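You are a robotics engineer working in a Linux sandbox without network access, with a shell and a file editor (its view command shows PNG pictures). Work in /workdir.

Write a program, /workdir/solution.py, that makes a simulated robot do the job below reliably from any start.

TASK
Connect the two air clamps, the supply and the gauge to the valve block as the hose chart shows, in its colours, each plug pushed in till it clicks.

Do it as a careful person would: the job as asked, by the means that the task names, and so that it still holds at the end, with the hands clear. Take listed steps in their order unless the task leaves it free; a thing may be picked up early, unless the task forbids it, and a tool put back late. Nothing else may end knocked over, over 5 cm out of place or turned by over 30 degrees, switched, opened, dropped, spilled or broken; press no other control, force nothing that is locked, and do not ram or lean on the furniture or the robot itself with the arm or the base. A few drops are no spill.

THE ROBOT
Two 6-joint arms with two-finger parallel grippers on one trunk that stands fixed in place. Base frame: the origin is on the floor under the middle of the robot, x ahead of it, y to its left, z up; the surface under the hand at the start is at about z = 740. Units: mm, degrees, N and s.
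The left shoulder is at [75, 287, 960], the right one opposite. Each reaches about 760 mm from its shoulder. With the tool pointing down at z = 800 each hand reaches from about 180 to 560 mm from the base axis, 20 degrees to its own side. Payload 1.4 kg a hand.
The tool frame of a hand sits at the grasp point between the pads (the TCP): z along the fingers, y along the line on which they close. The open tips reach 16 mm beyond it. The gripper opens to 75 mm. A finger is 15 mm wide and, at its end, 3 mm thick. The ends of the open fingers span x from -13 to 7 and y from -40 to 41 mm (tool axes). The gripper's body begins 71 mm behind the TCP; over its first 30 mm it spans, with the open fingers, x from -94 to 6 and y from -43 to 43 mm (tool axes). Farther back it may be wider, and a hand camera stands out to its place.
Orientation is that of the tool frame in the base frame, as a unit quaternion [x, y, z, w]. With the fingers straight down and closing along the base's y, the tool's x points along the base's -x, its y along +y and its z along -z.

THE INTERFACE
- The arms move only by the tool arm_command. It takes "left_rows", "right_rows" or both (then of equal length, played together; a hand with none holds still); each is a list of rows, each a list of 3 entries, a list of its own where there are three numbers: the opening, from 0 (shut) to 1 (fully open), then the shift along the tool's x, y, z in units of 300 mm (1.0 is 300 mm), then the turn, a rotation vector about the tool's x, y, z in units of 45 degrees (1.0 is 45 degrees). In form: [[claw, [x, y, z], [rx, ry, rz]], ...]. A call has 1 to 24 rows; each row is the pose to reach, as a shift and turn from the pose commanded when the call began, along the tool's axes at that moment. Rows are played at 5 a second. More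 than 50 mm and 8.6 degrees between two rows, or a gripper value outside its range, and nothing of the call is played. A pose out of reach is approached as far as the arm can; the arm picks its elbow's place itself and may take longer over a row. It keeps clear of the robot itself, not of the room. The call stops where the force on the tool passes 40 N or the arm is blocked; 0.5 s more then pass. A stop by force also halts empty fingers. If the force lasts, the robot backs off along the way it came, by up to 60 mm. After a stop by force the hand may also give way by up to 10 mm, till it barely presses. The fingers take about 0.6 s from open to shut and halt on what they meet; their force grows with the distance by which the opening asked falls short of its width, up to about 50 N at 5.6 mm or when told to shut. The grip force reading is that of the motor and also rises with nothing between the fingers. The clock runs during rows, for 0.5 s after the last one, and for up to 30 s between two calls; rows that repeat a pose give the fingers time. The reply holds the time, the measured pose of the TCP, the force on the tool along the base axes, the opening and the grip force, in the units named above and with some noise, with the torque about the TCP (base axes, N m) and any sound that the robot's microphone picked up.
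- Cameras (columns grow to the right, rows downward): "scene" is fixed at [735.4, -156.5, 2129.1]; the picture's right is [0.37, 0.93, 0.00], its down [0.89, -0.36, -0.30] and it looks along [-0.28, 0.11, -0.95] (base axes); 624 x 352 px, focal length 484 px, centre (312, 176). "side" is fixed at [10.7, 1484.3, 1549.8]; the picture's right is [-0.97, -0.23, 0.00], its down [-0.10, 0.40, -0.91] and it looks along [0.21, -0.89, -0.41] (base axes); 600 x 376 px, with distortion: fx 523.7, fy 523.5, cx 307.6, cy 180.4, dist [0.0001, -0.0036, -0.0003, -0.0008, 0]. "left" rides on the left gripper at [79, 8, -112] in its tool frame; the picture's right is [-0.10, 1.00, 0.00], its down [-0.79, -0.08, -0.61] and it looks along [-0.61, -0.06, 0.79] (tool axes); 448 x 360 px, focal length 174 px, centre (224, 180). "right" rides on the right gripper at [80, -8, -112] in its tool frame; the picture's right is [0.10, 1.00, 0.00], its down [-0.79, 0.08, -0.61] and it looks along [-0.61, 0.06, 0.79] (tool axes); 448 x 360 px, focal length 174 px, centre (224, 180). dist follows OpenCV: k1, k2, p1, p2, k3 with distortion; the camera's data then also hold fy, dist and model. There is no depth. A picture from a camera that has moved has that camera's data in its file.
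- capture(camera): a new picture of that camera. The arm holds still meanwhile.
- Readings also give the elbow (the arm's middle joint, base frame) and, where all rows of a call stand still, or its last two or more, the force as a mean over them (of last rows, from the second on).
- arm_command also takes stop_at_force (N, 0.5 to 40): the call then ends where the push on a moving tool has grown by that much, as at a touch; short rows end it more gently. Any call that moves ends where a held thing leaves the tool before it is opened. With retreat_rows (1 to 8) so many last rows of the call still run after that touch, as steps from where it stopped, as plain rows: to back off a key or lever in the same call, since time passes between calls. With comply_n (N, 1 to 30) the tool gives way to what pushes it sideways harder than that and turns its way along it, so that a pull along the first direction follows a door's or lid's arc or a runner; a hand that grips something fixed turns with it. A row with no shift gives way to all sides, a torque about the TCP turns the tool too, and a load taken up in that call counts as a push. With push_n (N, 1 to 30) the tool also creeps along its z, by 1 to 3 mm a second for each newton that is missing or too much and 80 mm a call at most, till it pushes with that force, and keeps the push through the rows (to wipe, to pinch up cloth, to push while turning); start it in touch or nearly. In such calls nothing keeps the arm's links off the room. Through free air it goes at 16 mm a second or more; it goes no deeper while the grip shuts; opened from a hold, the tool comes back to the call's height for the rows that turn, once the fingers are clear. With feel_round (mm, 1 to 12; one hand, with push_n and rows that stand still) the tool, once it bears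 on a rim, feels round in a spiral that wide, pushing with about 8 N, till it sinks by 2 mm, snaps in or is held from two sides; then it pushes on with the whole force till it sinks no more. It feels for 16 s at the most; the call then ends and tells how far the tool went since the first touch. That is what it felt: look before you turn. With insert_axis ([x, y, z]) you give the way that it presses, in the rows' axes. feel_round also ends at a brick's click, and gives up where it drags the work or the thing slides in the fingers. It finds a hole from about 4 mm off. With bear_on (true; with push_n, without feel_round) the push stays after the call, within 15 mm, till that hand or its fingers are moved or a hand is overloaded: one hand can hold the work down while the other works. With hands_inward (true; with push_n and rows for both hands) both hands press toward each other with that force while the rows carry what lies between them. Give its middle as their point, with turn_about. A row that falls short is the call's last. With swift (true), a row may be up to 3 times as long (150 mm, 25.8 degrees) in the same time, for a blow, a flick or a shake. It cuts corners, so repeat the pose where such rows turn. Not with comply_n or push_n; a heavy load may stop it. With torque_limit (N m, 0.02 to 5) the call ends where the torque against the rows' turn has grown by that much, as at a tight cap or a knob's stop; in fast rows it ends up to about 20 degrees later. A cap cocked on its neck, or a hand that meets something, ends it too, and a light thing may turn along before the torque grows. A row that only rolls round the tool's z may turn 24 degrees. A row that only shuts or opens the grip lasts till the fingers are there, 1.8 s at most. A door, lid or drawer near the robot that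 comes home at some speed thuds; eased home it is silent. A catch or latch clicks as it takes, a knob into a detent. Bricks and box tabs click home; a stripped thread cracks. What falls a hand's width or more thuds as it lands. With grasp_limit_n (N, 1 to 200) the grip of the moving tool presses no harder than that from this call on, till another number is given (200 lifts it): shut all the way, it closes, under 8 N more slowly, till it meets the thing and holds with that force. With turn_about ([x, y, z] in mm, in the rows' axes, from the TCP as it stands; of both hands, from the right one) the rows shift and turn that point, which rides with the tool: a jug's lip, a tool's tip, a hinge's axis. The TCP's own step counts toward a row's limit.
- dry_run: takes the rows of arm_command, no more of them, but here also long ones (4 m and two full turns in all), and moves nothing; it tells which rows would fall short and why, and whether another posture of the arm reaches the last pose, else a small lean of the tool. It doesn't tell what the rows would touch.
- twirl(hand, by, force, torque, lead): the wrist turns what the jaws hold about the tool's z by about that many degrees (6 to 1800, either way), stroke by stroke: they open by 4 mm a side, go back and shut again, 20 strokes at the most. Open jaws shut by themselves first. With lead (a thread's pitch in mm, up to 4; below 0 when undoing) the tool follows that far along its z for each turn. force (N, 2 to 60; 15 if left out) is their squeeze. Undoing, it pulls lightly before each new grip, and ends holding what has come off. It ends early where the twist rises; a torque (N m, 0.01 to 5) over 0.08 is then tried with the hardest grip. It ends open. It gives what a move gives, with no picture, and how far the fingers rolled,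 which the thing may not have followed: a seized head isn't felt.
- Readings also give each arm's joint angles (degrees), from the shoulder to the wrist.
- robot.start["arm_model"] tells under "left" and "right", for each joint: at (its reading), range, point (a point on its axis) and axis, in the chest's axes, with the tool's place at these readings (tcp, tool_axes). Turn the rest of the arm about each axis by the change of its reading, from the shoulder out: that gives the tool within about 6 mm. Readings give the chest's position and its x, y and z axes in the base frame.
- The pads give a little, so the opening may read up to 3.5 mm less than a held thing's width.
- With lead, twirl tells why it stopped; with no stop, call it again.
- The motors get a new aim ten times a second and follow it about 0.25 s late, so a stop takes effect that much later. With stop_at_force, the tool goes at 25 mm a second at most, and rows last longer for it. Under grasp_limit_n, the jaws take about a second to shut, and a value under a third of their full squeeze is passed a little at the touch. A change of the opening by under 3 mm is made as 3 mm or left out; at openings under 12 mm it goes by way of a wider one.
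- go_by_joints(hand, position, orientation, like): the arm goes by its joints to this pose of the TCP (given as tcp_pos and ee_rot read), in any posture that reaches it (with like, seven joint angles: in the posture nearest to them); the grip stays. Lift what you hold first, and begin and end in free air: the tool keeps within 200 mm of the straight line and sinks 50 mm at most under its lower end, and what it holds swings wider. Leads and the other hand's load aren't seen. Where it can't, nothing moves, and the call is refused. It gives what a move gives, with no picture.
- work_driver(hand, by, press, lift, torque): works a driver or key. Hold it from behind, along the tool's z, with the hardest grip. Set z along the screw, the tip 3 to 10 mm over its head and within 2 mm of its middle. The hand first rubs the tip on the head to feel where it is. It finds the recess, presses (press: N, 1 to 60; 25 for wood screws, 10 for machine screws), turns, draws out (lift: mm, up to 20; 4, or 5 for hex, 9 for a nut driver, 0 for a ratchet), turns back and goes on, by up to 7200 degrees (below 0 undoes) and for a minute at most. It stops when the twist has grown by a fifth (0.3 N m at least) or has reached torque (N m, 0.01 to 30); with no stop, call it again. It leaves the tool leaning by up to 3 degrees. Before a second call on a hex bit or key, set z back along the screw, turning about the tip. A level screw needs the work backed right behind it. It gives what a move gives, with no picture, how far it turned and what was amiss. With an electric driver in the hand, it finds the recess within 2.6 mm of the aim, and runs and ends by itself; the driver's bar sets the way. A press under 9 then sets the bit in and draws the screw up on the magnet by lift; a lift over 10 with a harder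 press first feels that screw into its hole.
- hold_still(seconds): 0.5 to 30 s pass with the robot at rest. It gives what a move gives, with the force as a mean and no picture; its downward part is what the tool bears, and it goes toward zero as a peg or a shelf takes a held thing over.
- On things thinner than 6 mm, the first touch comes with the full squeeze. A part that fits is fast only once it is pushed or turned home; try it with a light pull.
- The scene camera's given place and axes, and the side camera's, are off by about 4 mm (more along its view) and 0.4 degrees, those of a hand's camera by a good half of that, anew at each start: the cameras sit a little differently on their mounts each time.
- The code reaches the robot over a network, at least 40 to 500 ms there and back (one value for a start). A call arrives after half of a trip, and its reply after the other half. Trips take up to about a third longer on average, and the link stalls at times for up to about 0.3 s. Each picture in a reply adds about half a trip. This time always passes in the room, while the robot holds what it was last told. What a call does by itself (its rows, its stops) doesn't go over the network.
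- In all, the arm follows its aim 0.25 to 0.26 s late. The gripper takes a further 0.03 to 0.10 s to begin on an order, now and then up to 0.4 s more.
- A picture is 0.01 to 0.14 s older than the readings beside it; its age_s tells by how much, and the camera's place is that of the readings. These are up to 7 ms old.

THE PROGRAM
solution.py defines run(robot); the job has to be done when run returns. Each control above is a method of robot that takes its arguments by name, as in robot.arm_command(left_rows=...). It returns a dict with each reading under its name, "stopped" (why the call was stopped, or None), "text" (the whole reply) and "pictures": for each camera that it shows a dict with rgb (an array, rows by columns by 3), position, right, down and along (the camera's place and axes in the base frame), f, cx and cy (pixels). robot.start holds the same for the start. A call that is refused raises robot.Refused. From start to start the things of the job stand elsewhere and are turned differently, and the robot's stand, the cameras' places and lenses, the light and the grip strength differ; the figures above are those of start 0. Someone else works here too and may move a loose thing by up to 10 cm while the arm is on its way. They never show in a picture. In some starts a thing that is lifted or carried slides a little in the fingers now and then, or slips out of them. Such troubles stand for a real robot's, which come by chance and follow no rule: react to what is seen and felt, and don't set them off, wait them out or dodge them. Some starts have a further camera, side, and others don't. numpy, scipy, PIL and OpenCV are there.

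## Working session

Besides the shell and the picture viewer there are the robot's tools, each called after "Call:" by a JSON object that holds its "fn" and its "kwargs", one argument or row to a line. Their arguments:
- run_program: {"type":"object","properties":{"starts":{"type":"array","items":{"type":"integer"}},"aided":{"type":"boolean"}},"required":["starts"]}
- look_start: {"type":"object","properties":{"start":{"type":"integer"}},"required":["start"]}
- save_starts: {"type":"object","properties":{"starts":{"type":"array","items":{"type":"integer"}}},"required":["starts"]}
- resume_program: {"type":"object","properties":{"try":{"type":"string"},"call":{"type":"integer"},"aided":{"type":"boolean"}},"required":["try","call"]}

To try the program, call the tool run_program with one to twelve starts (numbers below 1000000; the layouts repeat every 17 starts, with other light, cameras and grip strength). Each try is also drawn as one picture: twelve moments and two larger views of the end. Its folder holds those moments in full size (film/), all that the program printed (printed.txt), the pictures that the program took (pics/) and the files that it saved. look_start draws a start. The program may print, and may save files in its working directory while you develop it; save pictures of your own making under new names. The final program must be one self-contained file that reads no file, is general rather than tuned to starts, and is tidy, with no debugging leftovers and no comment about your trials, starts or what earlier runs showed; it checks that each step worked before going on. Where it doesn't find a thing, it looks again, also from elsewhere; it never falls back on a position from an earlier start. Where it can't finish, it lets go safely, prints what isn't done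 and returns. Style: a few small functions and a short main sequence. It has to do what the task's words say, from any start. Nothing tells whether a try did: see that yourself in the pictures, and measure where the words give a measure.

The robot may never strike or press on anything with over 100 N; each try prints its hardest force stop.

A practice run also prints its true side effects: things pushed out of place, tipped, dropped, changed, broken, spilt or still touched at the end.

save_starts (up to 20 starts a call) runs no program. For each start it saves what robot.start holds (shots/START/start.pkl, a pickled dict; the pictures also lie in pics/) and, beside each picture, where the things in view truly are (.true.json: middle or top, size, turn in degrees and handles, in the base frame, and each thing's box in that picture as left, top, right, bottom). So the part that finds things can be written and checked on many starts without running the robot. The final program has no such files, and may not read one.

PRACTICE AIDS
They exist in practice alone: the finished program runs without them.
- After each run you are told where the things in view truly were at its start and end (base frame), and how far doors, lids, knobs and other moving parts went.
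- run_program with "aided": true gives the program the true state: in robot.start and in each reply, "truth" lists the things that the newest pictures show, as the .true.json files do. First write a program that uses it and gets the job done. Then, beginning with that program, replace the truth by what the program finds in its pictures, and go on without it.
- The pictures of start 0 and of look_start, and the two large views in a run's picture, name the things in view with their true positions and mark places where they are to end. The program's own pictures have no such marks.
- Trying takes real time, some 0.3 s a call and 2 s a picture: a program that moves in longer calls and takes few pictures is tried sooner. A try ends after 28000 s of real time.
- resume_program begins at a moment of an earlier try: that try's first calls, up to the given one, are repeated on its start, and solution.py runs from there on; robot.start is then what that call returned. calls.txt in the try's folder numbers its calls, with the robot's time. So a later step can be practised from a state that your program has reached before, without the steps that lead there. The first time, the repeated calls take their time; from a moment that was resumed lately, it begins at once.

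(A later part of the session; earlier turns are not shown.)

```bash
cd /workdir && ls && wc -l src/*.py && cat src/core.py
```

```text
__pycache__
ba.py
dev.py
head0.py
kin.py
lib.py
mk.sh
mont.py
pics
runs
shots
solution.py
src
src_v0
src_v1
start0
t1.py
t2.py
t3.py
t4.py
t5.py
t6.py
t7.py
t_det.py
t_reach.py
v.png
v0.png
v1.png
v2.png
  305 src/core.py
   80 src/dbg.py
   22 src/e1.py
   15 src/e2.py
   40 src/e3.py
   20 src/e4.py
   31 src/e5.py
   20 src/e6.py
   19 src/e7.py
   22 src/e8.py
  200 src/job.py
  122 src/plan.py
  169 src/plug.py
 1065 total
import itertools
import re
from dataclasses import dataclass

import cv2
import numpy as np
from scipy import ndimage as ndi
from scipy.optimize import least_squares
from scipy.spatial.transform import Rotation as Rot

TABLE_Z, PORT_Z = 740.0, 785.3
PORT_Y = np.array([346, 242, 198, 110, 66, 22, -22, -66, -110, -198, -242, -346.0])
PORTS = np.array([[0, y, PORT_Z] for y in PORT_Y])
PORT_NAMES = ["SUPPLY OUT", "A HOLD", "A FREE", *(f"valve {k}" for k in range(1, 7)), "B HOLD", "B FREE", "GAUGE IN"]
CHART = [("red", 2, 4), ("blue", 1, 5), ("yellow", 0, 3), ("red", 6, 10), ("blue", 7, 9), ("white", 8, 11)]
NOSE, SLEEVE, SLEEVE_R, FERRULE, FERRULE_R, HOSE_R, HOSE_LENGTH = 28.0, 14.0, 7.5, 24.0, 4.75, 3.0, 375.0
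COLOUR = {port: colour for colour, *ports in CHART for port in ports}
TILT, OPEN_GAP, REST_Z = 30.0, 26.0, TABLE_Z + SLEEVE_R
GRIP = np.array([-14, 0, 10.0])
AHEAD, LEFT, UP = np.eye(3)
norm = np.linalg.norm


def turn(vector):
    return Rot.from_rotvec(vector, degrees=True).as_matrix()


def turn_of(matrix):
    return Rot.from_matrix(matrix).as_rotvec(degrees=True)


def grid(*axes):
    return np.stack(np.meshgrid(*axes, indexing="ij"), -1).reshape(-1, len(axes))


def tool_axes(yaw, tilt):
    """Fingers down, leaning forward by tilt, heading yaw."""
    return turn([0, 0, yaw]) @ turn([0, 180 - tilt, 0])


class View:
    """A colour-balanced picture and the pose of its camera."""

    def __init__(self, picture):
        rgb = picture["rgb"].astype(np.float32)
        total = rgb.sum(2) + 1
        grey = (np.ptp(rgb, axis=2) < 0.12 * total) & (total > 90) & (total < 600)
        self.rgb = rgb / (3 * np.median(rgb[grey] / total[grey, None], axis=0))
        self.place = np.array(picture["position"], float)
        self.axes = np.array([picture["right"], picture["down"], picture["along"]], float).T
        self.f = picture["f"]
        self.centre = np.array([picture["cx"], picture["cy"]]) - 0.5

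    def project(self, points):
        local = (np.asarray(points) - self.place) @ self.axes
        return local[..., :2] / np.maximum(local[..., 2:], 1) * self.f + self.centre

    def at_height(self, pixels, z):
        flat = (np.asarray(pixels, float) - self.centre) / self.f
        rays = flat @ self.axes[:, :2].T + self.axes[:, 2]
        return self.place + rays * (z - self.place[2]) / np.minimum(rays[..., 2:], -0.01)


def find_bores(view):
    """Pixel centres of dark spots that are ringed by brass."""
    r, g, b = cv2.GaussianBlur(view.rgb, (0, 0), 0.6).transpose(2, 0, 1)
    brass = np.clip(np.minimum(r - b, 3 * (g - b)) * (r > 0.98 * g) / (r + 15), 0, 0.55)

    def around(image, radius):
        image = cv2.GaussianBlur(image, (0, 0), radius / 6)
        shifts = [np.float32([[1, 0, radius * np.cos(a)], [0, 1, radius * np.sin(a)]])
                  for a in np.arange(12) * np.pi / 6]
        return np.sort([cv2.warpAffine(image, s, image.shape[::-1]) for s in shifts], axis=0)

    radii = (3, 3.8, 4.8, 6, 7.5, 9.5)
    scores = np.array([around(brass, k)[1] * np.clip(
        1 - cv2.GaussianBlur(r, (0, 0), k / 5) / (around(r, k)[2] + 1), 0, 1) for k in radii])
    best, bores = scores.max(0), []
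    for v, u in zip(*np.nonzero((best == ndi.maximum_filter(best, 9)) & (best > 0.07))):
        radius = radii[scores[:, v, u].argmax()]
        k = int(1.2 * radius) + 1
        if min(u, v) < k or u + k >= r.shape[1] or v + k >= r.shape[0]:
            continue
        vs, us = np.mgrid[v - k:v + k + 1, u - k:u + k + 1]
        patch, centre = view.rgb[vs, us, 0], np.array([u, v], float)
        for _ in range(4):
            d = np.hypot(us - centre[0], vs - centre[1]) / radius
            ring, dark = np.median(patch[abs(d - 1) < 0.2]), patch[d < 0.5].min()
            weight = np.clip(0.8 * ring + 0.2 * dark - patch, 0, 0.6 * abs(ring - dark))
            weight = weight * np.clip((0.8 - d) * radius + 0.5, 0, 1) + 1e-6
            centre = np.array([(weight * us).sum(), (weight * vs).sum()]) / weight.sum()
        bores.append(centre)
    return np.array(bores).reshape(-1, 2)


def match_row(bores):
    """Pairs (port, pixel) if the bores show the row's spacing unmistakably."""
    bores = bores[np.argsort(-bores[:, 0])]
    found = set()
    for picks in itertools.combinations(range(len(bores)), 3):
        if min(np.diff(picks)) < 2 or picks[2] - picks[0] < len(bores) - 4:
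            continue
        (u0, v0), _, (u2, v2) = bores[list(picks)]
        us = bores[list(picks), 0]
        for ports in itertools.combinations(range(len(PORT_Y)), 3):
            y = PORT_Y[list(ports)]
            a, b, c = np.linalg.lstsq(np.c_[y, np.ones(3), -us * y], us, rcond=None)[0]
            u = (a * PORT_Y + b) / (c * PORT_Y + 1)
            gaps = norm(np.c_[u, v0 + (u - u0) * (v2 - v0) / (u2 - u0)][:, None] - bores, axis=2)
            if abs(c) < 1.5e-3:
                found.add(tuple((k, gaps[k].argmin()) for k in np.nonzero(gaps.min(1) < 1.2)[0]))
    ranked = sorted(found, key=len, reverse=True)
    if not ranked or len(ranked[0]) < 7:
        return []
    if any(len(k) >= len(ranked[0]) and not set(k) & set(ranked[0]) for k in ranked):
        return []
    return [(port, bores[i]) for port, i in ranked[0]]


class Row:
    """Kalman estimate of the row of ports (x, y, yaw) and of the errors in both arms' readings.

    An arm's errors are six joint offsets, a shift of the tool, and a slack that changes as it moves.
    """

    ARM_SIGMA = np.array([0.7, 1.2, 1.5, 3, 1.2, 2.5, 5, 4, 5, 1.3, 1.3, 1.3, 0.3, 0.6, 0.3])

    def __init__(self):
        self.state = np.r_[500.0, np.zeros(32)]
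        self.cov = np.diag(np.r_[200, 200, 6, self.ARM_SIGMA, self.ARM_SIGMA] ** 2)
        self.filled = set()

    def forget_slack(self, own, travel):
        keep, slack = np.exp(-travel / 150), np.arange(own.stop - 6, own.stop)
        self.state[slack] *= keep
        self.cov[slack] *= keep
        self.cov[:, slack] *= keep
        self.cov[slack, slack] += (1 - keep ** 2) * self.ARM_SIGMA[-6:] ** 2

    def update(self, predict, pairs):
        """Takes in the pairs (port, pixel) that agree with predict(state) and returns their ports."""
        whiten = np.linalg.inv(np.linalg.cholesky(self.cov))
        while pairs:
            ports, pixels = [k for k, _ in pairs], np.array([pixel for _, pixel in pairs])
            fit = least_squares(lambda x: np.r_[whiten @ (x - self.state), (predict(x)[ports] - pixels).ravel() / 0.25],
                                self.state, method="lm")
            miss = norm(fit.fun[len(fit.x):].reshape(-1, 2), axis=1)
            if miss.max() < 2.5 and norm(fit.fun[:len(fit.x)]) < 6:
                self.state, self.cov = fit.x, np.linalg.inv(fit.jac.T @ fit.jac)
                return ports
            del pairs[miss.argmax()]
        return []


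class Arm:
    """One soft-jointed arm. Its poses are true ones in the row's frame, unless they are called read."""

    STIFFNESS = np.array([80, 80, 80, 10, 10, 10.0])
    WIDE, NARROW = np.array([[0.72, 1.8, 1.45, 1.35, 1.3, 1.0], [0.2, 0.85, 0.6, 0.6, 0.5, 0.4]])

    def __init__(self, robot, side, row):
        self.robot, self.side, self.row, self.reply = robot, side, row, robot.start
        self.sign, self.own = (1, slice(3, 18)) if side == "left" else (-1, slice(18, 33))
        model = robot.start["arm_model"][side]
        self.used = np.any(model["axis"], axis=1)
        self.joints = [np.array(model[key])[self.used] for key in ("axis", "point", "at")]
        self.limits = np.array(model["range"])[self.used].T + [[4], [-4]]
        self.tool = np.array(model["tcp"]), np.array(model["tool_axes"]).T
        self.gap, self.oriented, self.clicked = OPEN_GAP, False, False
        self.take(robot.start)
        self.aim = self.looked = self.reading

    def take(self, reply):
        self.reply, self.angles = reply, np.array(reply[f"{self.side}_joint angles"])[self.used]
        self.reading = np.array(reply[f"{self.side}_tcp_pos"]), Rot.from_quat(reply[f"{self.side}_ee_rot"]).as_matrix()
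        self.width = reply[f"{self.side}_finger_gap"]
        self.jacobian = self.chain(self.angles)[2]

    def chain(self, angles):
        """Read tool place, tool axes and Jacobian (per degree) at these joint angles."""
        R, t, lines = np.eye(3), np.zeros(3), []
        for axis, point, at, angle in zip(*self.joints, angles):
            axis, point = R @ axis, R @ point + t
            step = turn(axis * (angle - at))
            R, t = step @ R, step @ (t - point) + point
            lines.append((axis, point))
        tcp = R @ self.tool[0] + t
        jacobian = np.array([np.r_[np.radians(np.cross(axis, tcp - point)), axis] for axis, point in lines]).T
        return tcp + self.reply["chest position"], R @ self.tool[1], jacobian

    def correction(self, state):
        """The shift and the turn that take the read pose of the tool to the true one."""
        (p, R), own, back = self.reading, state[self.own], turn(-state[2] * UP)
        error = self.jacobian @ own[:6] + np.r_[R @ own[6:9], 0, 0, 0] + own[9:]
        return back @ (p + error[:3] - np.r_[state[:2], 0]), back @ turn(error[3:]), back

    def pose(self):
        p, twist, _ = self.correction(self.row.state)
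        return p, twist @ self.reading[1]

    def as_read(self, p, R):
        here, twist, back = self.correction(self.row.state)
        return self.reading[0] + (p - here) @ back, twist.T @ R

    def reaches(self, p, R):
        (p, R), angles = self.as_read(p, R), self.angles
        for _ in range(25):
            q, S, J = self.chain(angles)
            miss = np.r_[p - q, turn_of(R @ S.T)]
            if norm(miss) < 1:
                return True
            step = np.linalg.solve(J.T @ J + 0.01 * np.eye(6), J.T @ miss)
            angles = np.clip(angles + step * min(1, 20 / abs(step).max()), *self.limits)
        return False

    def look(self):
        """Takes a picture, refines the estimate by the bores in it and corrects its pose."""
        return self.register(self.robot.capture(camera=self.side)["pictures"][self.side])

    def register(self, picture):
        view, row, (tcp, R) = View(picture), self.row, self.reading
        place, axes = view.place, view.axes
        row.forget_slack(self.own, 20 + norm(tcp - self.looked[0]) + 3 * norm(turn_of(R @ self.looked[1].T)))
        self.looked = tcp, R

        def predict(state):
            p, twist, _ = self.correction(state)
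            view.place, view.axes = p + twist @ (place - tcp), twist @ axes
            return view.project(PORTS)

        bores, pairs = find_bores(view), []
        if not self.oriented:
            pairs = match_row(bores)
        elif len(bores):
            gaps = norm(predict(row.state)[:, None] - bores, axis=2)
            depth = (PORTS - view.place) @ view.axes[:, 2]
            pairs = [(k, bores[gaps[k].argmin()]) for k in range(len(gaps))
                     if depth[k] > 50 and gaps[k].min() * depth[k] / view.f < (4 if k in row.filled else 14)]
        view.ports = row.update(predict, pairs)
        row.filled -= set(view.ports)
        self.oriented |= len(view.ports) > 5
        predict(row.state)
        view.tool, view.gap = self.pose(), self.width
        return view

    def play(self, poses, stride=42):
        """Plays read poses in as many rows and calls as it takes. Tells whether it got through."""
        steps, (p0, R0) = [], self.aim
        for p, R in poses:
            twist = turn_of(R @ R0.T)
            n = int(1 + max(norm(p - p0) / stride, norm(twist) / 8.4))
            steps += [(p0 + (p - p0) * k / n, turn(twist * k / n) @ R0) for k in range(1, n + 1)]
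            p0, R0 = p, R
        for part in np.array_split(np.arange(len(steps)), (len(steps) + 23) // 24):
            p, R = self.aim
            rows = [[self.gap / 75, list(R.T @ (q - p) / 300), list(turn_of(R.T @ S) / 45)]
                    for q, S in steps[part[0]:part[-1] + 1]]
            self.take(self.robot.arm_command(**{f"{self.side}_rows": rows}))
            self.aim = self.reading if self.reply["stopped"] else steps[part[-1]]
            self.clicked |= bool(re.search(r"heard:.*(snap|click)", self.reply["text"]))
            if self.reply["stopped"]:
                return False
        return True

    def move(self, *poses, stride=42):
        """Goes through the poses and comes to rest."""
        return self.play([self.as_read(*pose) for pose in poses + poses[-1:]], stride)

    def strain(self, places, R, swings, forces=0.0):
        """Plays one row for each place and comes to rest. On top, the joints swing to and fro to loosen their
        friction (1 is wide, 0 narrow) and bend as far as it takes for the held plug to push ahead with that force."""
        (tcp, axes, J), ahead = self.chain(self.angles), turn(self.row.state[2] * UP)[:, 0]
        signs = grid([1], *[[1, -1]] * 5)
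        signs = signs[norm(np.cross(signs * self.WIDE @ J[:3].T, ahead), axis=1).argmin()]
        give = np.degrees(np.degrees(J[:3].T @ ahead) + J[3:].T @ np.cross(-GRIP, ahead)) / self.STIFFNESS / 1000
        rows, poses = np.arange(len(places)), []
        sides = (-1) ** (rows // 2) * (rows < rows[-1])
        for place, side, swing, force in zip(places, *np.broadcast_arrays(sides, swings, forces)):
            p, S = self.as_read(place, R)
            q, T, _ = self.chain(self.angles + side * signs * (self.NARROW + swing * (self.WIDE - self.NARROW)) + force * give)
            poses.append((p + q - tcp, T @ axes.T @ S))
        return self.play(poses, 49)

    def wobble(self, p, R):
        """Goes to a pose with a dying wobble, which leaves no joint held off it by friction."""
        return self.strain([p] * 19, R, 1 - np.arange(19) // 2 / 8)

    def aim_from_here(self):
        """Counts later moves from where the tool has come to rest, rather than from where it was told to."""
        self.aim = self.reading

    def settle(self, p, R, tolerance, tries=3):
        """Wobbles home, aiming off by what the tool fell short. Returns the place that it aimed at."""
        aim = p
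        for _ in range(tries):
            self.wobble(aim, R)
            miss = self.pose()[0] - p
            aim = aim - np.clip(miss, -8, 8)
            if norm(miss * [0.3, 1, 1]) < tolerance:
                break
        return aim

    def grip(self, gap):
        self.gap = gap
        self.play([self.aim] * 2)
```

```bash
cd /workdir && cat src/plug.py src/plan.py
```

```text
@dataclass(eq=False)
class Plug:
    """A plug's colour, the middle of its sleeve, and its axes (x towards the nose)."""

    colour: str
    centre: np.ndarray
    axes: np.ndarray
    score: float = 1.0
    port: int = None
    mate: "Plug" = None

    def at(self, along, aside=0.0, up=0.0):
        return self.centre + np.stack(np.broadcast_arrays(along, aside, up), -1) @ self.axes.T

    @property
    def yaw(self):
        return np.degrees(np.arctan2(self.axes[1, 0], self.axes[0, 0]))


def sample(image, pixels):
    return ndi.map_coordinates(image, np.moveaxis(pixels[..., ::-1], -1, 0), order=1)


def tint(view, colour):
    """How strongly each pixel shows a hose colour."""
    r, g, b = view.rgb.transpose(2, 0, 1)
    if colour == "white":
        size = int(28 * view.f / max(view.place[2] - TABLE_Z, 120))
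        return ndi.white_tophat(view.rgb.min(2), size)
    return {"red": r - g - abs(g - b), "blue": b - (r + g) / 2, "yellow": np.minimum(r, g) - b}[colour]


def cover(view, colour):
    """The share of each pixel that a hose or sleeve of this colour covers."""
    image = cv2.GaussianBlur(tint(view, colour), (0, 0), 0.6)
    floor = 0.55 * np.median(view.rgb[:150]) * (2 if colour in ("white", "yellow") else 1)
    return np.clip(image / np.maximum(0.8 * ndi.maximum_filter(image, 7), floor), 0, 1)


def in_sight(view, points):
    """Which points are in the picture and not behind the fingers."""
    (tcp, R), pixels = view.tool, view.project(points)
    eye, ends = (view.place - tcp) @ R, (points - tcp) @ R
    _, y, z = np.moveaxis(eye + (ends - eye) * (eye[0] / np.maximum(eye[0] - ends[..., :1], 1)), -1, 0)
    aside = abs(y) - view.gap / 2
    covered = (z < -45) | (z < 18) & (aside > -2) & (aside < 4 + 0.5 * (16 - z))
    return ~covered & (abs(pixels - view.centre) < view.centre - 1).all(-1)


def find_plugs(view, colour, spots):
    """Plugs lying at any of the spots: a thick sleeve, then a steel ferrule, then the hose."""
    image, steel = cover(view, colour), colour != "white"
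    disc = grid([-3, 3], [-3, 3], [2])
    spots = spots[sample(image, view.project(spots[:, None] + disc)).min(1) > 0.55]
    yaws = np.arange(-180, 180, 7.5)
    along = turn(np.outer(yaws, UP))[:, :, 0]
    aside = np.cross(along, (view.place - spots)[:, None])
    aside /= norm(aside, axis=2, keepdims=True)
    frames = np.stack([along + 0 * aside, aside, np.cross(aside, along)], 2)

    def seen(*axes):
        return sample(image, view.project(spots[:, None, None] + grid(*axes) @ frames)).mean(2)

    scores = (seen([-11, -6, 0, 6, 11], [-5, 0, 5], [6]) ** 2 * np.minimum(1, 0.2 + seen([-30, -36, -42], [0], [3]))
              * (1 - 0.6 * seen([-9, 0, 9], [-11, 11], [0])) * (1 - 0.6 * seen([-22, -28], [-7.5, 7.5], [0]))
              * (1 - 0.7 * seen([24, 34], [-6, 6], [2])) * (1 - 0.5 * seen([38], [0], [2]))
              * (1 - steel * seen([-21, -18], [-2, 2], [4.5])))
    plugs = []
    for k in np.argsort(-scores.max(1)):
        if scores[k].max() > 0.3 and all(norm(spots[k] - plug.centre) > 13 for plug in plugs):
            plugs.append(Plug(colour, spots[k], turn(yaws[scores[k].argmax()] * UP), scores[k].max()))
    return plugs


def outline(eye, collar):
    """Points, tangents and inner points of the coloured outline, in the plug's own axes."""
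    x = np.array([1.0, 0, 0])
    angles = np.arange(28) * np.pi / 14
    ring = np.c_[0 * angles, np.cos(angles), np.sin(angles)]
    parts = []
    for end in (-1, 1):
        points = end * SLEEVE * x + SLEEVE_R * ring
        facing = ((eye - points) * ring).sum(1) > 0
        keep = facing != (end * eye[0] > SLEEVE)
        parts.append((points[keep], np.cross(x, ring)[keep], 0 * points[keep]))
    middle, reach = np.arctan2(eye[2], eye[1]), np.hypot(eye[1], eye[2])
    for radius, places in ((SLEEVE_R, np.linspace(-12, 12, 9)), (HOSE_R, np.linspace(-40, -31, 4))):
        for sign in (-1, 1):
            angle = middle + sign * np.arccos(min(1, radius / reach))
            inner = np.outer(places, x)
            parts.append((inner + radius * np.array([0, np.cos(angle), np.sin(angle)]), 0 * inner + x, inner))
    points, tangents, inner = map(np.concatenate, zip(*parts))
    rays = points[:, None] + np.linspace(0.01, 0.4, 40)[:, None] * (eye - points)[:, None]
    along, off = rays[..., 0], norm(rays[..., 1:], axis=2)
    hidden = ((along < -SLEEVE) & (along > -FERRULE - 10) & (off < FERRULE_R + 0.5)).any(1) & (points[:, 0] > -FERRULE)
    parts = [(points[~hidden], tangents[~hidden], inner[~hidden])]
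    if collar and eye[0] < -3 * FERRULE:
        near = ring[ring @ eye > 0.6 * reach]
        parts.append((FERRULE_R * near - SLEEVE * x, np.cross(x, near), SLEEVE_R * near - SLEEVE * x))
    return tuple(map(np.concatenate, zip(*parts)))


def fit_plug(view, guess, sigma, spans=(5, 3, 2, 1.5), start=0.0):
    """Refines a plug on its outline (sigma: along, aside, up, pitch, yaw); the score is the share of it seen."""
    image, step = cv2.GaussianBlur(tint(view, guess.colour), (0, 0), 0.5), np.r_[start, np.zeros(4)]

    def posed(step):
        return guess.centre + guess.axes @ step[:3], guess.axes @ turn([0, step[3], step[4]])

    for span in spans:
        c, A = posed(step)
        points, tangents, inner = outline((view.place - c) @ A, guess.colour != "white")
        pixels, ahead, inside = (view.project(c + q @ A.T) for q in (points, points + tangents, inner))
        normals = (ahead - pixels)[:, ::-1] * [1, -1]
        normals *= (np.sign(((inside - pixels) * normals).sum(1)) / (norm(normals, axis=1) + 1e-9))[:, None]
        offsets = np.arange(-span, span + 0.05, 0.1)
        line = pixels[:, None] + offsets[:, None] * normals[:, None]
        rise = sample(image, line + 0.7 * normals[:, None]) - sample(image, line - 0.7 * normals[:, None])
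        best = (rise * np.exp(-0.4 * (offsets / span) ** 2)).argmax(1)
        edges, strength = line[np.arange(len(line)), best], rise.max(1)
        weight = np.clip(strength / (0.5 * np.percentile(strength, 70) + 5), 0, 1)

        def misses(step):
            c, A = posed(step)
            return ((view.project(c + points @ A.T) - edges) * normals).sum(1)

        def residual(step):
            miss = misses(step) / (0.25 * span)
            return np.r_[step / sigma, weight * np.sign(miss) * np.sqrt(np.log1p(miss ** 2))]

        step = least_squares(residual, step, method="lm").x
    return Plug(guess.colour, *posed(step), np.mean((abs(misses(step)) < 0.7) & (weight > 0.5)))


def trace_half(view, image, plug, steps=31, beam=300):
    """The likeliest ways from a plug to the middle of its hose, best first: paths, last headings and costs."""
    starts, bends = grid(np.arange(-4, 4.1, 1), np.arange(-12, 12.1, 4)), np.arange(-20, 20.1, 4)
    paths, yaws = plug.at(-FERRULE, starts[:, :1]), plug.yaw + 180 + starts[:, 1]
    costs, last = ((starts / [4, 12]) ** 2).sum(1), np.zeros(len(starts))
    stride, rise = HOSE_LENGTH / 2 / steps, paths[0, 0, 2] - TABLE_Z - HOSE_R
    for k in range(1, steps + 1):
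        old, new = np.divmod(np.arange(len(paths) * len(bends)), len(bends))
        costs = costs[old] + (bends[new] / 30) ** 2 + ((bends[new] - last[old]) / 16) ** 2
        yaws, last = yaws[old] + bends[new], bends[new]
        points = paths[old, -1] + stride * np.c_[np.cos(np.radians(yaws)), np.sin(np.radians(yaws)), 0 * yaws]
        points[:, 2] = TABLE_Z + HOSE_R + rise * np.exp(-(k * stride / 165) ** 2)
        costs += np.where(in_sight(view, points), 1 - sample(image, view.project(points)), 0.25)
        order = np.argsort(costs)
        cells = np.round(np.c_[points[order, :2] / 2, yaws[order] / 8]) @ [1e6, 1e3, 1]
        keep = order[np.sort(np.unique(cells, return_index=True)[1])[:beam]]
        paths = np.concatenate([paths[old[keep]], points[keep, None]], 1)
        yaws, last, costs = yaws[keep], last[keep], costs[keep]
    return paths, np.radians(yaws), costs


def link_costs(view, plugs):
    """For each two plugs of one colour, how badly a hose of the known length between them fits the picture."""
    image, halves, links = cover(view, plugs[0].colour), [], np.zeros((len(plugs), len(plugs)))
    for plug in plugs:
        paths, yaws, costs = trace_half(view, image, plug)
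        halves.append((view.at_height(view.project(paths[:, -1]), TABLE_Z + HOSE_R) @ [1, 1j, 0], yaws, costs))
    for i, j in itertools.combinations(range(len(plugs)), 2):
        (p, a, cost_p), (q, b, cost_q) = halves[i], halves[j]
        gap = (q - p[:, None]) * np.exp(-1j * a)[:, None]
        misfit = (gap.real / 7) ** 2 + (gap.imag / 4) ** 2 + (1 + np.cos(b - a[:, None])) / 0.04
        links[i, j] = links[j, i] = min(40, (cost_p[:, None] + cost_q + misfit).min())
    return links


def seated(port):
    return Plug(COLOUR[port], PORTS[port] - SLEEVE * AHEAD, np.eye(3), port=port)


def loose_plugs(views, colour, filled):
    """The plugs of one colour that lie on the table, each as its best view shows it."""
    spots, found = grid(np.arange(-330, 20, 2.5), np.arange(-650, 650, 2.5), [REST_Z]), []
    for view in views:
        fitted = view.at_height(view.project(PORTS[[k for k in filled if COLOUR[k] == colour]] - SLEEVE * AHEAD), REST_Z)
        for guess in find_plugs(view, colour, spots[in_sight(view, spots)]):
            plug = fit_plug(view, guess, np.array([4, 4, 1.2, 3, 8]), (3, 2, 1.5))
            if plug.score * guess.score > 0.3 and plug.score > 0.55 and (norm(fitted - guess.centre, axis=1) > 16).all():
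                plug.score *= guess.score * min(1, 300 / norm(view.place - plug.centre))
                found.append(plug)
    plugs = []
    for plug in sorted(found, key=lambda plug: -plug.score):
        if all(norm(plug.centre - other.centre) > 14 for other in plugs):
            plugs.append(plug)
    return plugs


def pair_up(view, ends, complete):
    """The pairs of ends that clearly belong to one hose each."""
    links = link_costs(view, ends) - (28 if complete else 16)
    pairs = [pair for pair in itertools.combinations(range(len(ends)), 2) if links[pair] < 0]
    choices = [(), *zip(pairs), *(two for two in itertools.combinations(pairs, 2) if not set(two[0]) & set(two[1]))]
    costs = np.array([sum(links[pair] for pair in choice) for choice in choices])
    likely = [set(choice) for choice, cost in zip(choices, costs) if cost < costs.min() + 4]
    return [(ends[i], ends[j]) for i, j in set.intersection(*likely)]


def assign_ports(views, colour, filled):
    """The loose plugs of one colour; those whose hose can be followed get their mate and their port."""
    routes = [ports for c, *ports in CHART if c == colour and not filled.issuperset(ports)]
    ends = [seated(port) for route in routes for port in route if port in filled]
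    loose = loose_plugs(views, colour, filled)[:2 * len(routes) + 1 - len(ends)] if routes else []
    ends += loose
    if len(routes) == 1 and len(ends) == 2 and loose:
        hoses = [ends]
    else:
        hoses = pair_up(views[0], ends, len(ends) >= 2 * len(routes)) if loose else []
    hoses.sort(key=lambda hose: -hose[0].centre[1] - hose[1].centre[1])
    fresh = [route for route in routes if filled.isdisjoint(route)]
    for k, (one, other) in enumerate(hoses):
        one.mate, other.mate = other, one
        if one.port is not None and other.port is None:
            other.port = next(sum(route) - one.port for route in routes if one.port in route)
        elif one.port is None and fresh:
            on_left = k == 0 if len(hoses) == 2 else one.centre[1] + other.centre[1] > 0
            swap = (other.centre - one.centre) @ (one.axes[:, 1] + other.axes[:, 1]) > 0
            one.port, other.port = fresh.pop(0 if on_left else -1)[::-1 if swap else 1]
    return loose


def raised(port, curved=True):
    """Where a plug fitted at this port and the first half of its hose will hang."""
    other = next(sum(ports) - port for _, *ports in CHART if port in ports)
    across, angles = (PORT_Y[other] - PORT_Y[port]) / 2, np.linspace(0, np.pi / 2, 30)
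    deep = np.sqrt(2 * (HOSE_LENGTH / np.pi) ** 2 - across ** 2)
    hose = seated(port).at(-FERRULE - deep * np.sin(angles), curved * across * (1 - np.cos(angles)), -12 * angles ** 2)
    return np.r_[seated(port).at(np.arange(-20, 15, 7)), hose]


def cramp(plug, hoses, shifts=np.zeros(3)):
    """How much raised hoses (0 to 1) are in the way of fingers that take this plug, were it shifted so."""
    local = (hoses - plug.centre - shifts[..., None, :]) @ turn(plug.yaw * UP)
    along = abs(local[..., 0] - GRIP[0] - 3 + np.tan(np.radians(TILT)) * (hoses[:, 2] - REST_Z - GRIP[2]))
    room = np.interp(hoses[:, 0], [-90, -50], [26, 46])
    return (np.clip((26 - along) / 10, 0, 1) * np.clip((room - abs(local[..., 1])) / 10, 0, 1)).max(-1, initial=0)


class Scene:
    """What one survey shows: the loose plugs and the raised hoses of the fitted ones."""

    def __init__(self, views, filled):
        self.views, self.filled = views, filled
        colours = sorted(set(COLOUR.values()))
        self.covers = [np.max([cover(view, colour) for colour in colours], axis=0) for view in views]
        self.plugs = [plug for colour in colours for plug in assign_ports(views, colour, filled)]
        self.hoses = np.zeros((0, 3))
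        for port in filled:
            path = trace_half(views[0], cover(views[0], COLOUR[port]), seated(port), beam=100)[0][0]
            self.hoses = np.r_[self.hoses, raised(port)[:5], path]

    def effort(self, plug, along=0):
        """How hard it is to take a plug so far along its axis: what hangs above and what lies beside it."""
        feet = plug.at(*grid(np.arange(-14, 7, 3) + along, [-16, -14, -12, 12, 14, 16], [-3]).T)
        slants = [abs((view.place - plug.centre) @ plug.axes[:, 1]) / (view.place[2] - TABLE_Z)
                  + norm(view.place - plug.centre) / 500 - 3 * in_sight(view, feet).mean() for view in self.views]
        k = np.argmin(slants)
        lying = np.mean(sample(self.covers[k], self.views[k].project(feet)) > 0.5)
        return 1.5 * cramp(plug, self.hoses, along * plug.axes[:, 0]) + 2 * lying

    def harms(self, plug):
        """For each other loose plug, how much more it would be buried once this one is fitted."""
        hose = raised(plug.port, curved=plug.mate.port in self.filled)
        return {other: max(0, cramp(other, hose) - cramp(other, self.hoses)) for other in self.plugs if other is not plug}

    def cost(self, plug):
        y, mate = plug.centre[1], plug.mate.centre[1]
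        twists = plug.mate.port not in self.filled and (mate - y) * (mate - PORT_Y[plug.port]) < 0
        return self.effort(plug) + sum(self.harms(plug).values()) + 2 * twists

    def free_spots(self, plug, urgent):
        """Places to lay a plug down, best first: off other plugs, and clear of hoses now and later."""
        level = Plug(plug.colour, np.zeros(3), np.eye(3))
        spots = grid([-120, -100, -80], plug.centre[1] + np.arange(-132, 133, 4), [REST_Z])
        way = abs(spots[:, 1] - plug.centre[1])
        costs = 3 * cramp(level, self.hoses, spots) + way / 200 + abs(spots[:, 0] + 95) / 200
        costs += 4 * cramp(plug, self.hoses) * np.clip((way - 45) / 40, 0, 2)
        for port in set(range(len(PORTS))) - self.filled - {plug.port}:
            hose = np.r_[raised(port), raised(port, curved=False)]
            costs += (2 if port == urgent else 0.5) * cramp(level, hose, spots)
        for other in self.plugs:
            if other is not plug:
                gaps = abs(spots[:, None] - other.at(np.arange(-25, 30, 10)))
                costs += 2 * (np.clip((32 - gaps[..., 1]) / 10, 0, 1) * (gaps[..., 0] < 38)).max(1)
        if plug.port is not None:
            costs += abs(spots[:, 1] - PORT_Y[plug.port]) / 400
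        return spots[np.argsort(costs)]
```

```bash
cd /workdir && cat src/job.py src/dbg.py
```

```text
def park(arm):
    arm.move((np.array([230, arm.sign * 400, 980]) - np.r_[arm.row.state[:2], 0], tool_axes(0, 0)))


def find_row(arm):
    """Looks for the row of ports, then at it from several sides to learn the arm's errors."""
    for x, y, z, tilt in ((330, 60, 900, 40), (360, 160, 900, 35), (300, -20, 880, 40), (400, 60, 920, 30)):
        arm.move((np.array([x, arm.sign * y, z]) - np.r_[arm.row.state[:2], 0], tool_axes(0, tilt)))
        arm.look()
        if arm.oriented:
            break
    else:
        return False
    for x, y, z, yaw, tilt in ((-80, 70, 830, 0, 35), (-110, 330, 850, -25, 30), (-90, 180, 830, 25, 25)):
        arm.move((np.array([x, arm.sign * y, z]), tool_axes(arm.sign * yaw, tilt)))
        arm.look()
    return True


def survey(arm, again):
    """A far view and two near ones of this arm's side, from elsewhere when it looks again."""
    views, shift = [], np.array([[0, 0], [-25, -65], [15, 65]][again % 3])
    for x, y, z in ((-200, 150, 950), (-80, 320, 860), (-80, 110, 860)):
        arm.move((np.r_[(shift + [x, y]) * [1, arm.sign], z], tool_axes(0, 0)))
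        views.append(arm.look())
    return Scene(views, arm.row.filled)


def grasp_pose(plug, along=0):
    axes = turn(plug.yaw * UP)
    return np.r_[plug.centre[:2], REST_Z] + axes @ (GRIP + along * AHEAD), axes @ tool_axes(0, TILT)


def find_again(view, plug):
    """The plug as a close view shows it, if it still lies there."""
    spots = plug.at(*grid(np.arange(-15, 16, 1.5), np.arange(-7.5, 8, 1.5)).T)
    near = [other for other in find_plugs(view, plug.colour, spots) if other.axes[:, 0] @ plug.axes[:, 0] > 0.9]
    if not near:
        return None
    found = fit_plug(view, near[0], np.array([4, 3, 1.2, 3, 6]), (5, 3, 2, 1.5, 1.5))
    found.centre += 0.5 * ((plug.centre - found.centre) @ found.axes[:, 0]) * found.axes[:, 0]
    return found


def pick(arm, plug, along=0):
    """Takes a plug by the back of its sleeve, or so far along its axis, with the fingertips on the table."""
    p, R = grasp_pose(plug, along)
    above = 38 * UP - 12 * plug.axes[:, 0]
    arm.move((p + above + 45 * UP, R), (p + above + 10 * UP, R))
    plug = find_again(arm.look(), plug)
    if plug is None:
        return False
    p, R = grasp_pose(plug, along)
    aim = arm.settle(p + above, R, 2.5, 2) - above
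    arm.strain(aim + np.outer(np.clip(np.linspace(0.9, -0.4, 13), -0.03, 1), above), R, np.linspace(0.8, 0.3, 13))
    if abs((arm.pose()[0] - p) @ plug.axes).max() > 7:
        return False
    arm.grip(2)
    return (11.5 if along == 0 else 3.2) < arm.width < 15.5


def carry(arm, goal, height):
    """Draws the held plug back, lifts it so high and brings the level hand to the goal."""
    (p, R), level = arm.pose(), tool_axes(0, TILT)
    clear = p - 25 * R[:, 2] * [1, 1, 0] + 6 * UP
    clear[0] = min(clear[0], -70)
    over = np.array([min(goal[0], -85), goal[1], height])
    arm.move((clear, R), (np.r_[clear[:2], height], R), (over, level), (goal, level), stride=20)


def passes_fitted(arm, y):
    low, high = sorted((arm.pose()[0][1], y))
    return any(low - 25 < PORT_Y[port] < high + 25 for port in arm.row.filled)


def let_go(arm):
    arm.grip(OPEN_GAP)
    p, R = arm.pose()
    arm.move((p - 45 * R[:, 2], R), (np.r_[p[:2] - 55 * R[:2, 2], 870], R))


def held_plug(view, colour):
    """The plug between the fingers in the tool's frame, if it sits well enough to be pushed in."""
    p, R = view.tool
    axes = R @ tool_axes(0, TILT).T
    guess = Plug(colour, p - axes @ GRIP, axes)
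    plug = max((fit_plug(view, guess, np.array([5, 2, 1.2, 8, 1.5]), start=start) for start in (0, 7, -7)),
               key=lambda plug: plug.score)
    ahead = (plug.centre - p) @ plug.axes[:, 0]
    if view.gap < 11 or plug.score < 0.6 or not 7 < ahead < 24 or norm(turn_of(plug.axes @ axes.T)) > 14:
        return None
    return Plug(colour, (plug.centre - p) @ R, R.T @ plug.axes)


def offer(held, nose):
    """The tool pose that has the held plug level, with its nose there."""
    R = turn(AHEAD * -np.degrees(np.arcsin(held.axes[1, 2]))) @ held.axes.T
    return nose - R @ held.at(NOSE), R


def before(arm, port):
    """The place from which the hand's camera sees the bore between the fingers, over the held plug."""
    return PORTS[port] + GRIP + [-NOSE - 22, 3 * arm.sign, -6]


def sight(arm, port):
    """A picture taken at rest before the port that shows its bore, or enough others."""
    for aside in (0, 0, 4, -4):
        arm.wobble(before(arm, port) + aside * LEFT, tool_axes(0, TILT))
        arm.aim_from_here()
        view = arm.look()
        if port in view.ports or len(view.ports) > 2 or arm.width < 11:
            break
    return view


def insert(arm, port):
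    """Feeds the nose into the bore along the camera's line of sight, then pushes until it clicks."""
    advance = np.r_[np.linspace(-5, 5, 14), np.linspace(6, 11, 4), [11] * 6]
    feed = np.c_[advance, 0 * advance, -SIGHT_SLOPE * np.minimum(advance, 2)]
    for aside in (0, 0, 1.5, -1.5):
        held = held_plug(sight(arm, port), COLOUR[port])
        if held is None:
            return False
        mouth, R = offer(held, PORTS[port] + aside * LEFT)
        aim, arm.clicked = arm.settle(mouth + feed[0], R, 0.9) - feed[0], False
        arm.strain(aim + feed, R, 0.6, np.interp(np.arange(24), [13, 16, 19, 20, 23], [0, 3, 11, 11, 0]))
        for force, depth in ((33, 7), (36, 10), (38, 10)):
            if not arm.clicked and arm.pose()[0][0] - mouth[0] > depth:
                arm.strain([aim + [15, 0, -1]] * 24, R, 0.5, np.interp(np.arange(24), [-1, 8, 13, 22], [0, force, force, 0]))
        if arm.clicked:
            return True
        arm.strain(aim + np.outer(np.linspace(0, -30, 9), AHEAD), R, 0.6)
    return False


def connect(arm, plug):
    if pick(arm, plug):
        goal = before(arm, plug.port)
        carry(arm, goal, goal[2] + 42 * passes_fitted(arm, goal[1]))
        if insert(arm, plug.port):
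            arm.row.filled.add(plug.port)
        elif arm.width > 11:
            carry(arm, np.array([-95, goal[1], REST_Z]) + GRIP, goal[2])
    let_go(arm)
    return plug.port in arm.row.filled


def shift(arm, scene, plug, urgent, tries):
    """Lays a plug down at a free spot, taking it wherever it is easiest to get at."""
    along = min((0, -20, -42), key=lambda along: scene.effort(plug, along) - along / 150 + (along == -21 * (tries % 3)) * 0)
    level = tool_axes(0, TILT)
    goals = (spot + GRIP + along * AHEAD for spot in scene.free_spots(plug, urgent))
    goal = next((goal for goal in goals if arm.reaches(goal, level)), None)
    if goal is not None and pick(arm, plug, along):
        over = passes_fitted(arm, goal[1]) and cramp(plug, scene.hoses) < 0.5
        carry(arm, goal, goal[2] + (75 if over else 10))
    let_go(arm)


def step(arm, scene, failures, shifts):
    """Fits the easiest plug or, if none is easy, moves what is in the way. Tells whether there was anything to do."""
    jobs = [plug for plug in scene.plugs if plug.port is not None and arm.sign * PORT_Y[plug.port] > -30
            and arm.reaches(*grasp_pose(plug))]
    if not any(arm.sign * PORT_Y[plug.port] > 0 for plug in jobs):
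        return False
    plug = min(jobs, key=lambda plug: scene.cost(plug) + 0.7 * failures[plug.port] + 0.5 * (arm.sign * PORT_Y[plug.port] < 0)
               - 0.15 * (plug.mate.port in scene.filled) - 0.1 * (plug.colour == "red"))
    port = plug.port
    troubles = {**scene.harms(plug), plug: scene.effort(plug) + 0.7 * failures[port]}
    worst = max((other for other in troubles if arm.reaches(*grasp_pose(other))), key=troubles.get)
    if troubles[worst] > 0.6 + 0.5 * shifts[port]:
        shift(arm, scene, worst, port, shifts[port])
        shifts[port] += 1
    elif not connect(arm, plug):
        failures[port] += 1
    return True


def work(arms):
    row, (failures, shifts) = arms[0].row, np.zeros((2, len(PORTS)), int)
    for arm in arms * 3:
        ports, again = {port for port in range(len(PORTS)) if arm.sign * PORT_Y[port] > 0}, 0
        if ports <= row.filled or not (arm.oriented or find_row(arm)):
            continue
        while not ports <= row.filled and again < 3 and failures.sum() + shifts.sum() < BUDGET:
            again = 0 if step(arm, survey(arm, again), failures, shifts) else again + 1
        park(arm)


BUDGET, SIGHT_SLOPE = 14, 0.42


def run(robot):
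    row = Row()
    arms = [Arm(robot, side, row) for side in ("left", "right")]
    park(arms[1])
    work(arms)

import pickle as _pk, time as _tm, sys as _sys, traceback as _tb
np.set_printoptions(suppress=True,precision=1,linewidth=170,floatmode='fixed',sign=' ')
LOG=[];EV=[];TAG=[''];TRUTH=[None];CALLS=[0];ARMS={}
class _Counting:
    def __init__(s,r): s._r=r;s.start=r.start;s.Refused=r.Refused
    def __getattr__(s,n):
        f=getattr(s._r,n)
        def g(**k):
            r=f(**k);CALLS[0]+=1
            x=[l for l in r['text'].split('\n') if not l.startswith(('left','right','clock','chest','stops so','taken'))]
            if x: P('   !',[y.replace('; the commanded pose is now the measured one','').replace('stopped in ','')[:90] for y in x])
            return r
        return g
def P(*a): print(f'[{CALLS[0]}]',*a)
def _look(self):
    r=self.robot.capture(camera=self.side);picture=r['pictures'][self.side];TRUTH[0]=r.get('truth')
    v=self.register(picture)
    LOG.append(dict(pic=picture,side=self.side,place=v.place,axes=v.axes,tool=v.tool,gap=v.gap,seen=v.ports,angles=self.angles,reading=self.reading,state=self.row.state.copy(),cov=self.row.cov.copy(),filled=set(self.row.filled),tag=_sys._getframe(1).f_code.co_name,truth=TRUTH[0],call=CALLS[0]))
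    v.n=len(LOG)-1
    return v
Arm.look=_look
_init=Arm.__init__
def _i(self,*a): _init(self,*a);ARMS[self.side]=self
Arm.__init__=_i
SNAP={}
def snap():
    a=ARMS['left'];SNAP[CALLS[0]]=dict(state=a.row.state.copy(),cov=a.row.cov.copy(),filled=set(a.row.filled),arms={k:dict(aim=x.aim,gap=x.gap,looked=x.looked,oriented=x.oriented) for k,x in ARMS.items()})
def dump():
    _pk.dump(LOG,open('log.pkl','wb'));_pk.dump(SNAP,open('snap.pkl','wb'))
def rel(a):
    p,R=a.pose();k=abs(PORT_Y-p[1]).argmin();return f'{p-[0,PORT_Y[k],PORT_Z] if TAG[0]=="insert" else p} {turn_of(R@tool_axes(0,TILT).T)} w{a.width} t{a.reply["clock"]:.0f}'
def wrap(name,after,owner=None,before=None):
    f=getattr(owner,name) if owner else globals()[name]
    def g(*a,**k):
        if not owner and name in('pick','insert','survey','carry','let_go'): TAG[0]=name;snap()
        if before: before(*a,**k)
        r=f(*a,**k);after(r,*a,**k);return r
    setattr(owner,name,g) if owner else globals().__setitem__(name,g)
def ps(p): return f'{p.colour} {p.centre[:2].round().astype(int)} y{p.yaw:.0f} s{p.score:.2f}'
def _sv(r,arm,again):
    P('SURVEY',arm.side,'pic',len(LOG)-3,sorted(arm.row.filled),f't{arm.reply["clock"]:.0f}')
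    for p in sorted(r.plugs,key=lambda p:-p.centre[1]):
        if arm.sign*p.centre[1]>-160: print('       ',ps(p),'->',p.port,f'e{r.effort(p):.2f}','' if p.port is None else f'c{r.cost(p):.2f}')
wrap('survey',_sv)
wrap('connect',lambda *a:None,before=lambda arm,p:P('CONNECT',ps(p),'->',p.port))
wrap('shift',lambda *a:None,before=lambda arm,sc,p,*a:P('SHIFT',ps(p),a))
wrap('find_again',lambda r,v,p:P('   again',r and ps(r),r and (r.centre-p.centre)@p.axes,'pic',len(LOG)-1))
wrap('pick',lambda r,arm,p,al=0:P('  pick',al,r,rel(arm)))
wrap('carry',lambda r,arm,g,h:P('  carry',g,round(h),'err',arm.pose()[0]-g,'w',arm.width))
wrap('let_go',lambda r,arm:None)
def _hp(r,v,c):
    T=tool_axes(0,TILT);P('  held',None if r is None else f'{T@r.centre} {turn_of(T@r.axes)}','w',v.gap,'ports',LOG[-1]['seen'],'pic',len(LOG)-1)
wrap('held_plug',_hp)
MOUTH=[(np.zeros(3),np.eye(3))]
wrap('offer',lambda r,*a:MOUTH.__setitem__(0,r))
def _d(arm):
    p,R=arm.pose();return f'{p-MOUTH[0][0]} {turn_of(R@MOUTH[0][1].T)}'
def _st(r,arm,p,R,s,f=0):
    if np.max(f)>0: P(f'   push {np.max(f):.0f}',_d(arm))
    else: P('   wob',len(p),arm.pose()[0]-p[-1])
wrap('strain',_st,Arm)
wrap('insert',lambda r,arm,port:P(' insert',port,r))
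_lc=link_costs
def link_costs(v,pl):
    r=_lc(v,pl);print('      links',pl[0].colour,[f'P{p.port}' if p.port is not None else int(p.centre[1]) for p in pl],r[np.triu_indices(len(pl),1)]);return r
_run=run
def run(robot):
    try: main(_Counting(robot))
    except Exception: _tb.print_exc(file=_sys.stdout)
    dump()
    print('FILLED',sorted(ARMS['left'].row.filled),'cpu',round(_tm.process_time()))
main=_run
def restore(robot,run,call):
    S=_pk.load(open(f'/workdir/runs/{run}/snap.pkl','rb'))[call];CALLS[0]=call
    row=Row();row.state,row.cov,row.filled=S['state'],S['cov'],S['filled']
    arms=[Arm(robot,s,row) for s in('left','right')] if 'left_joint angles' in robot.start else None
    for a in arms:
        a.__dict__.update(S['arms'][a.side])
    return arms
```

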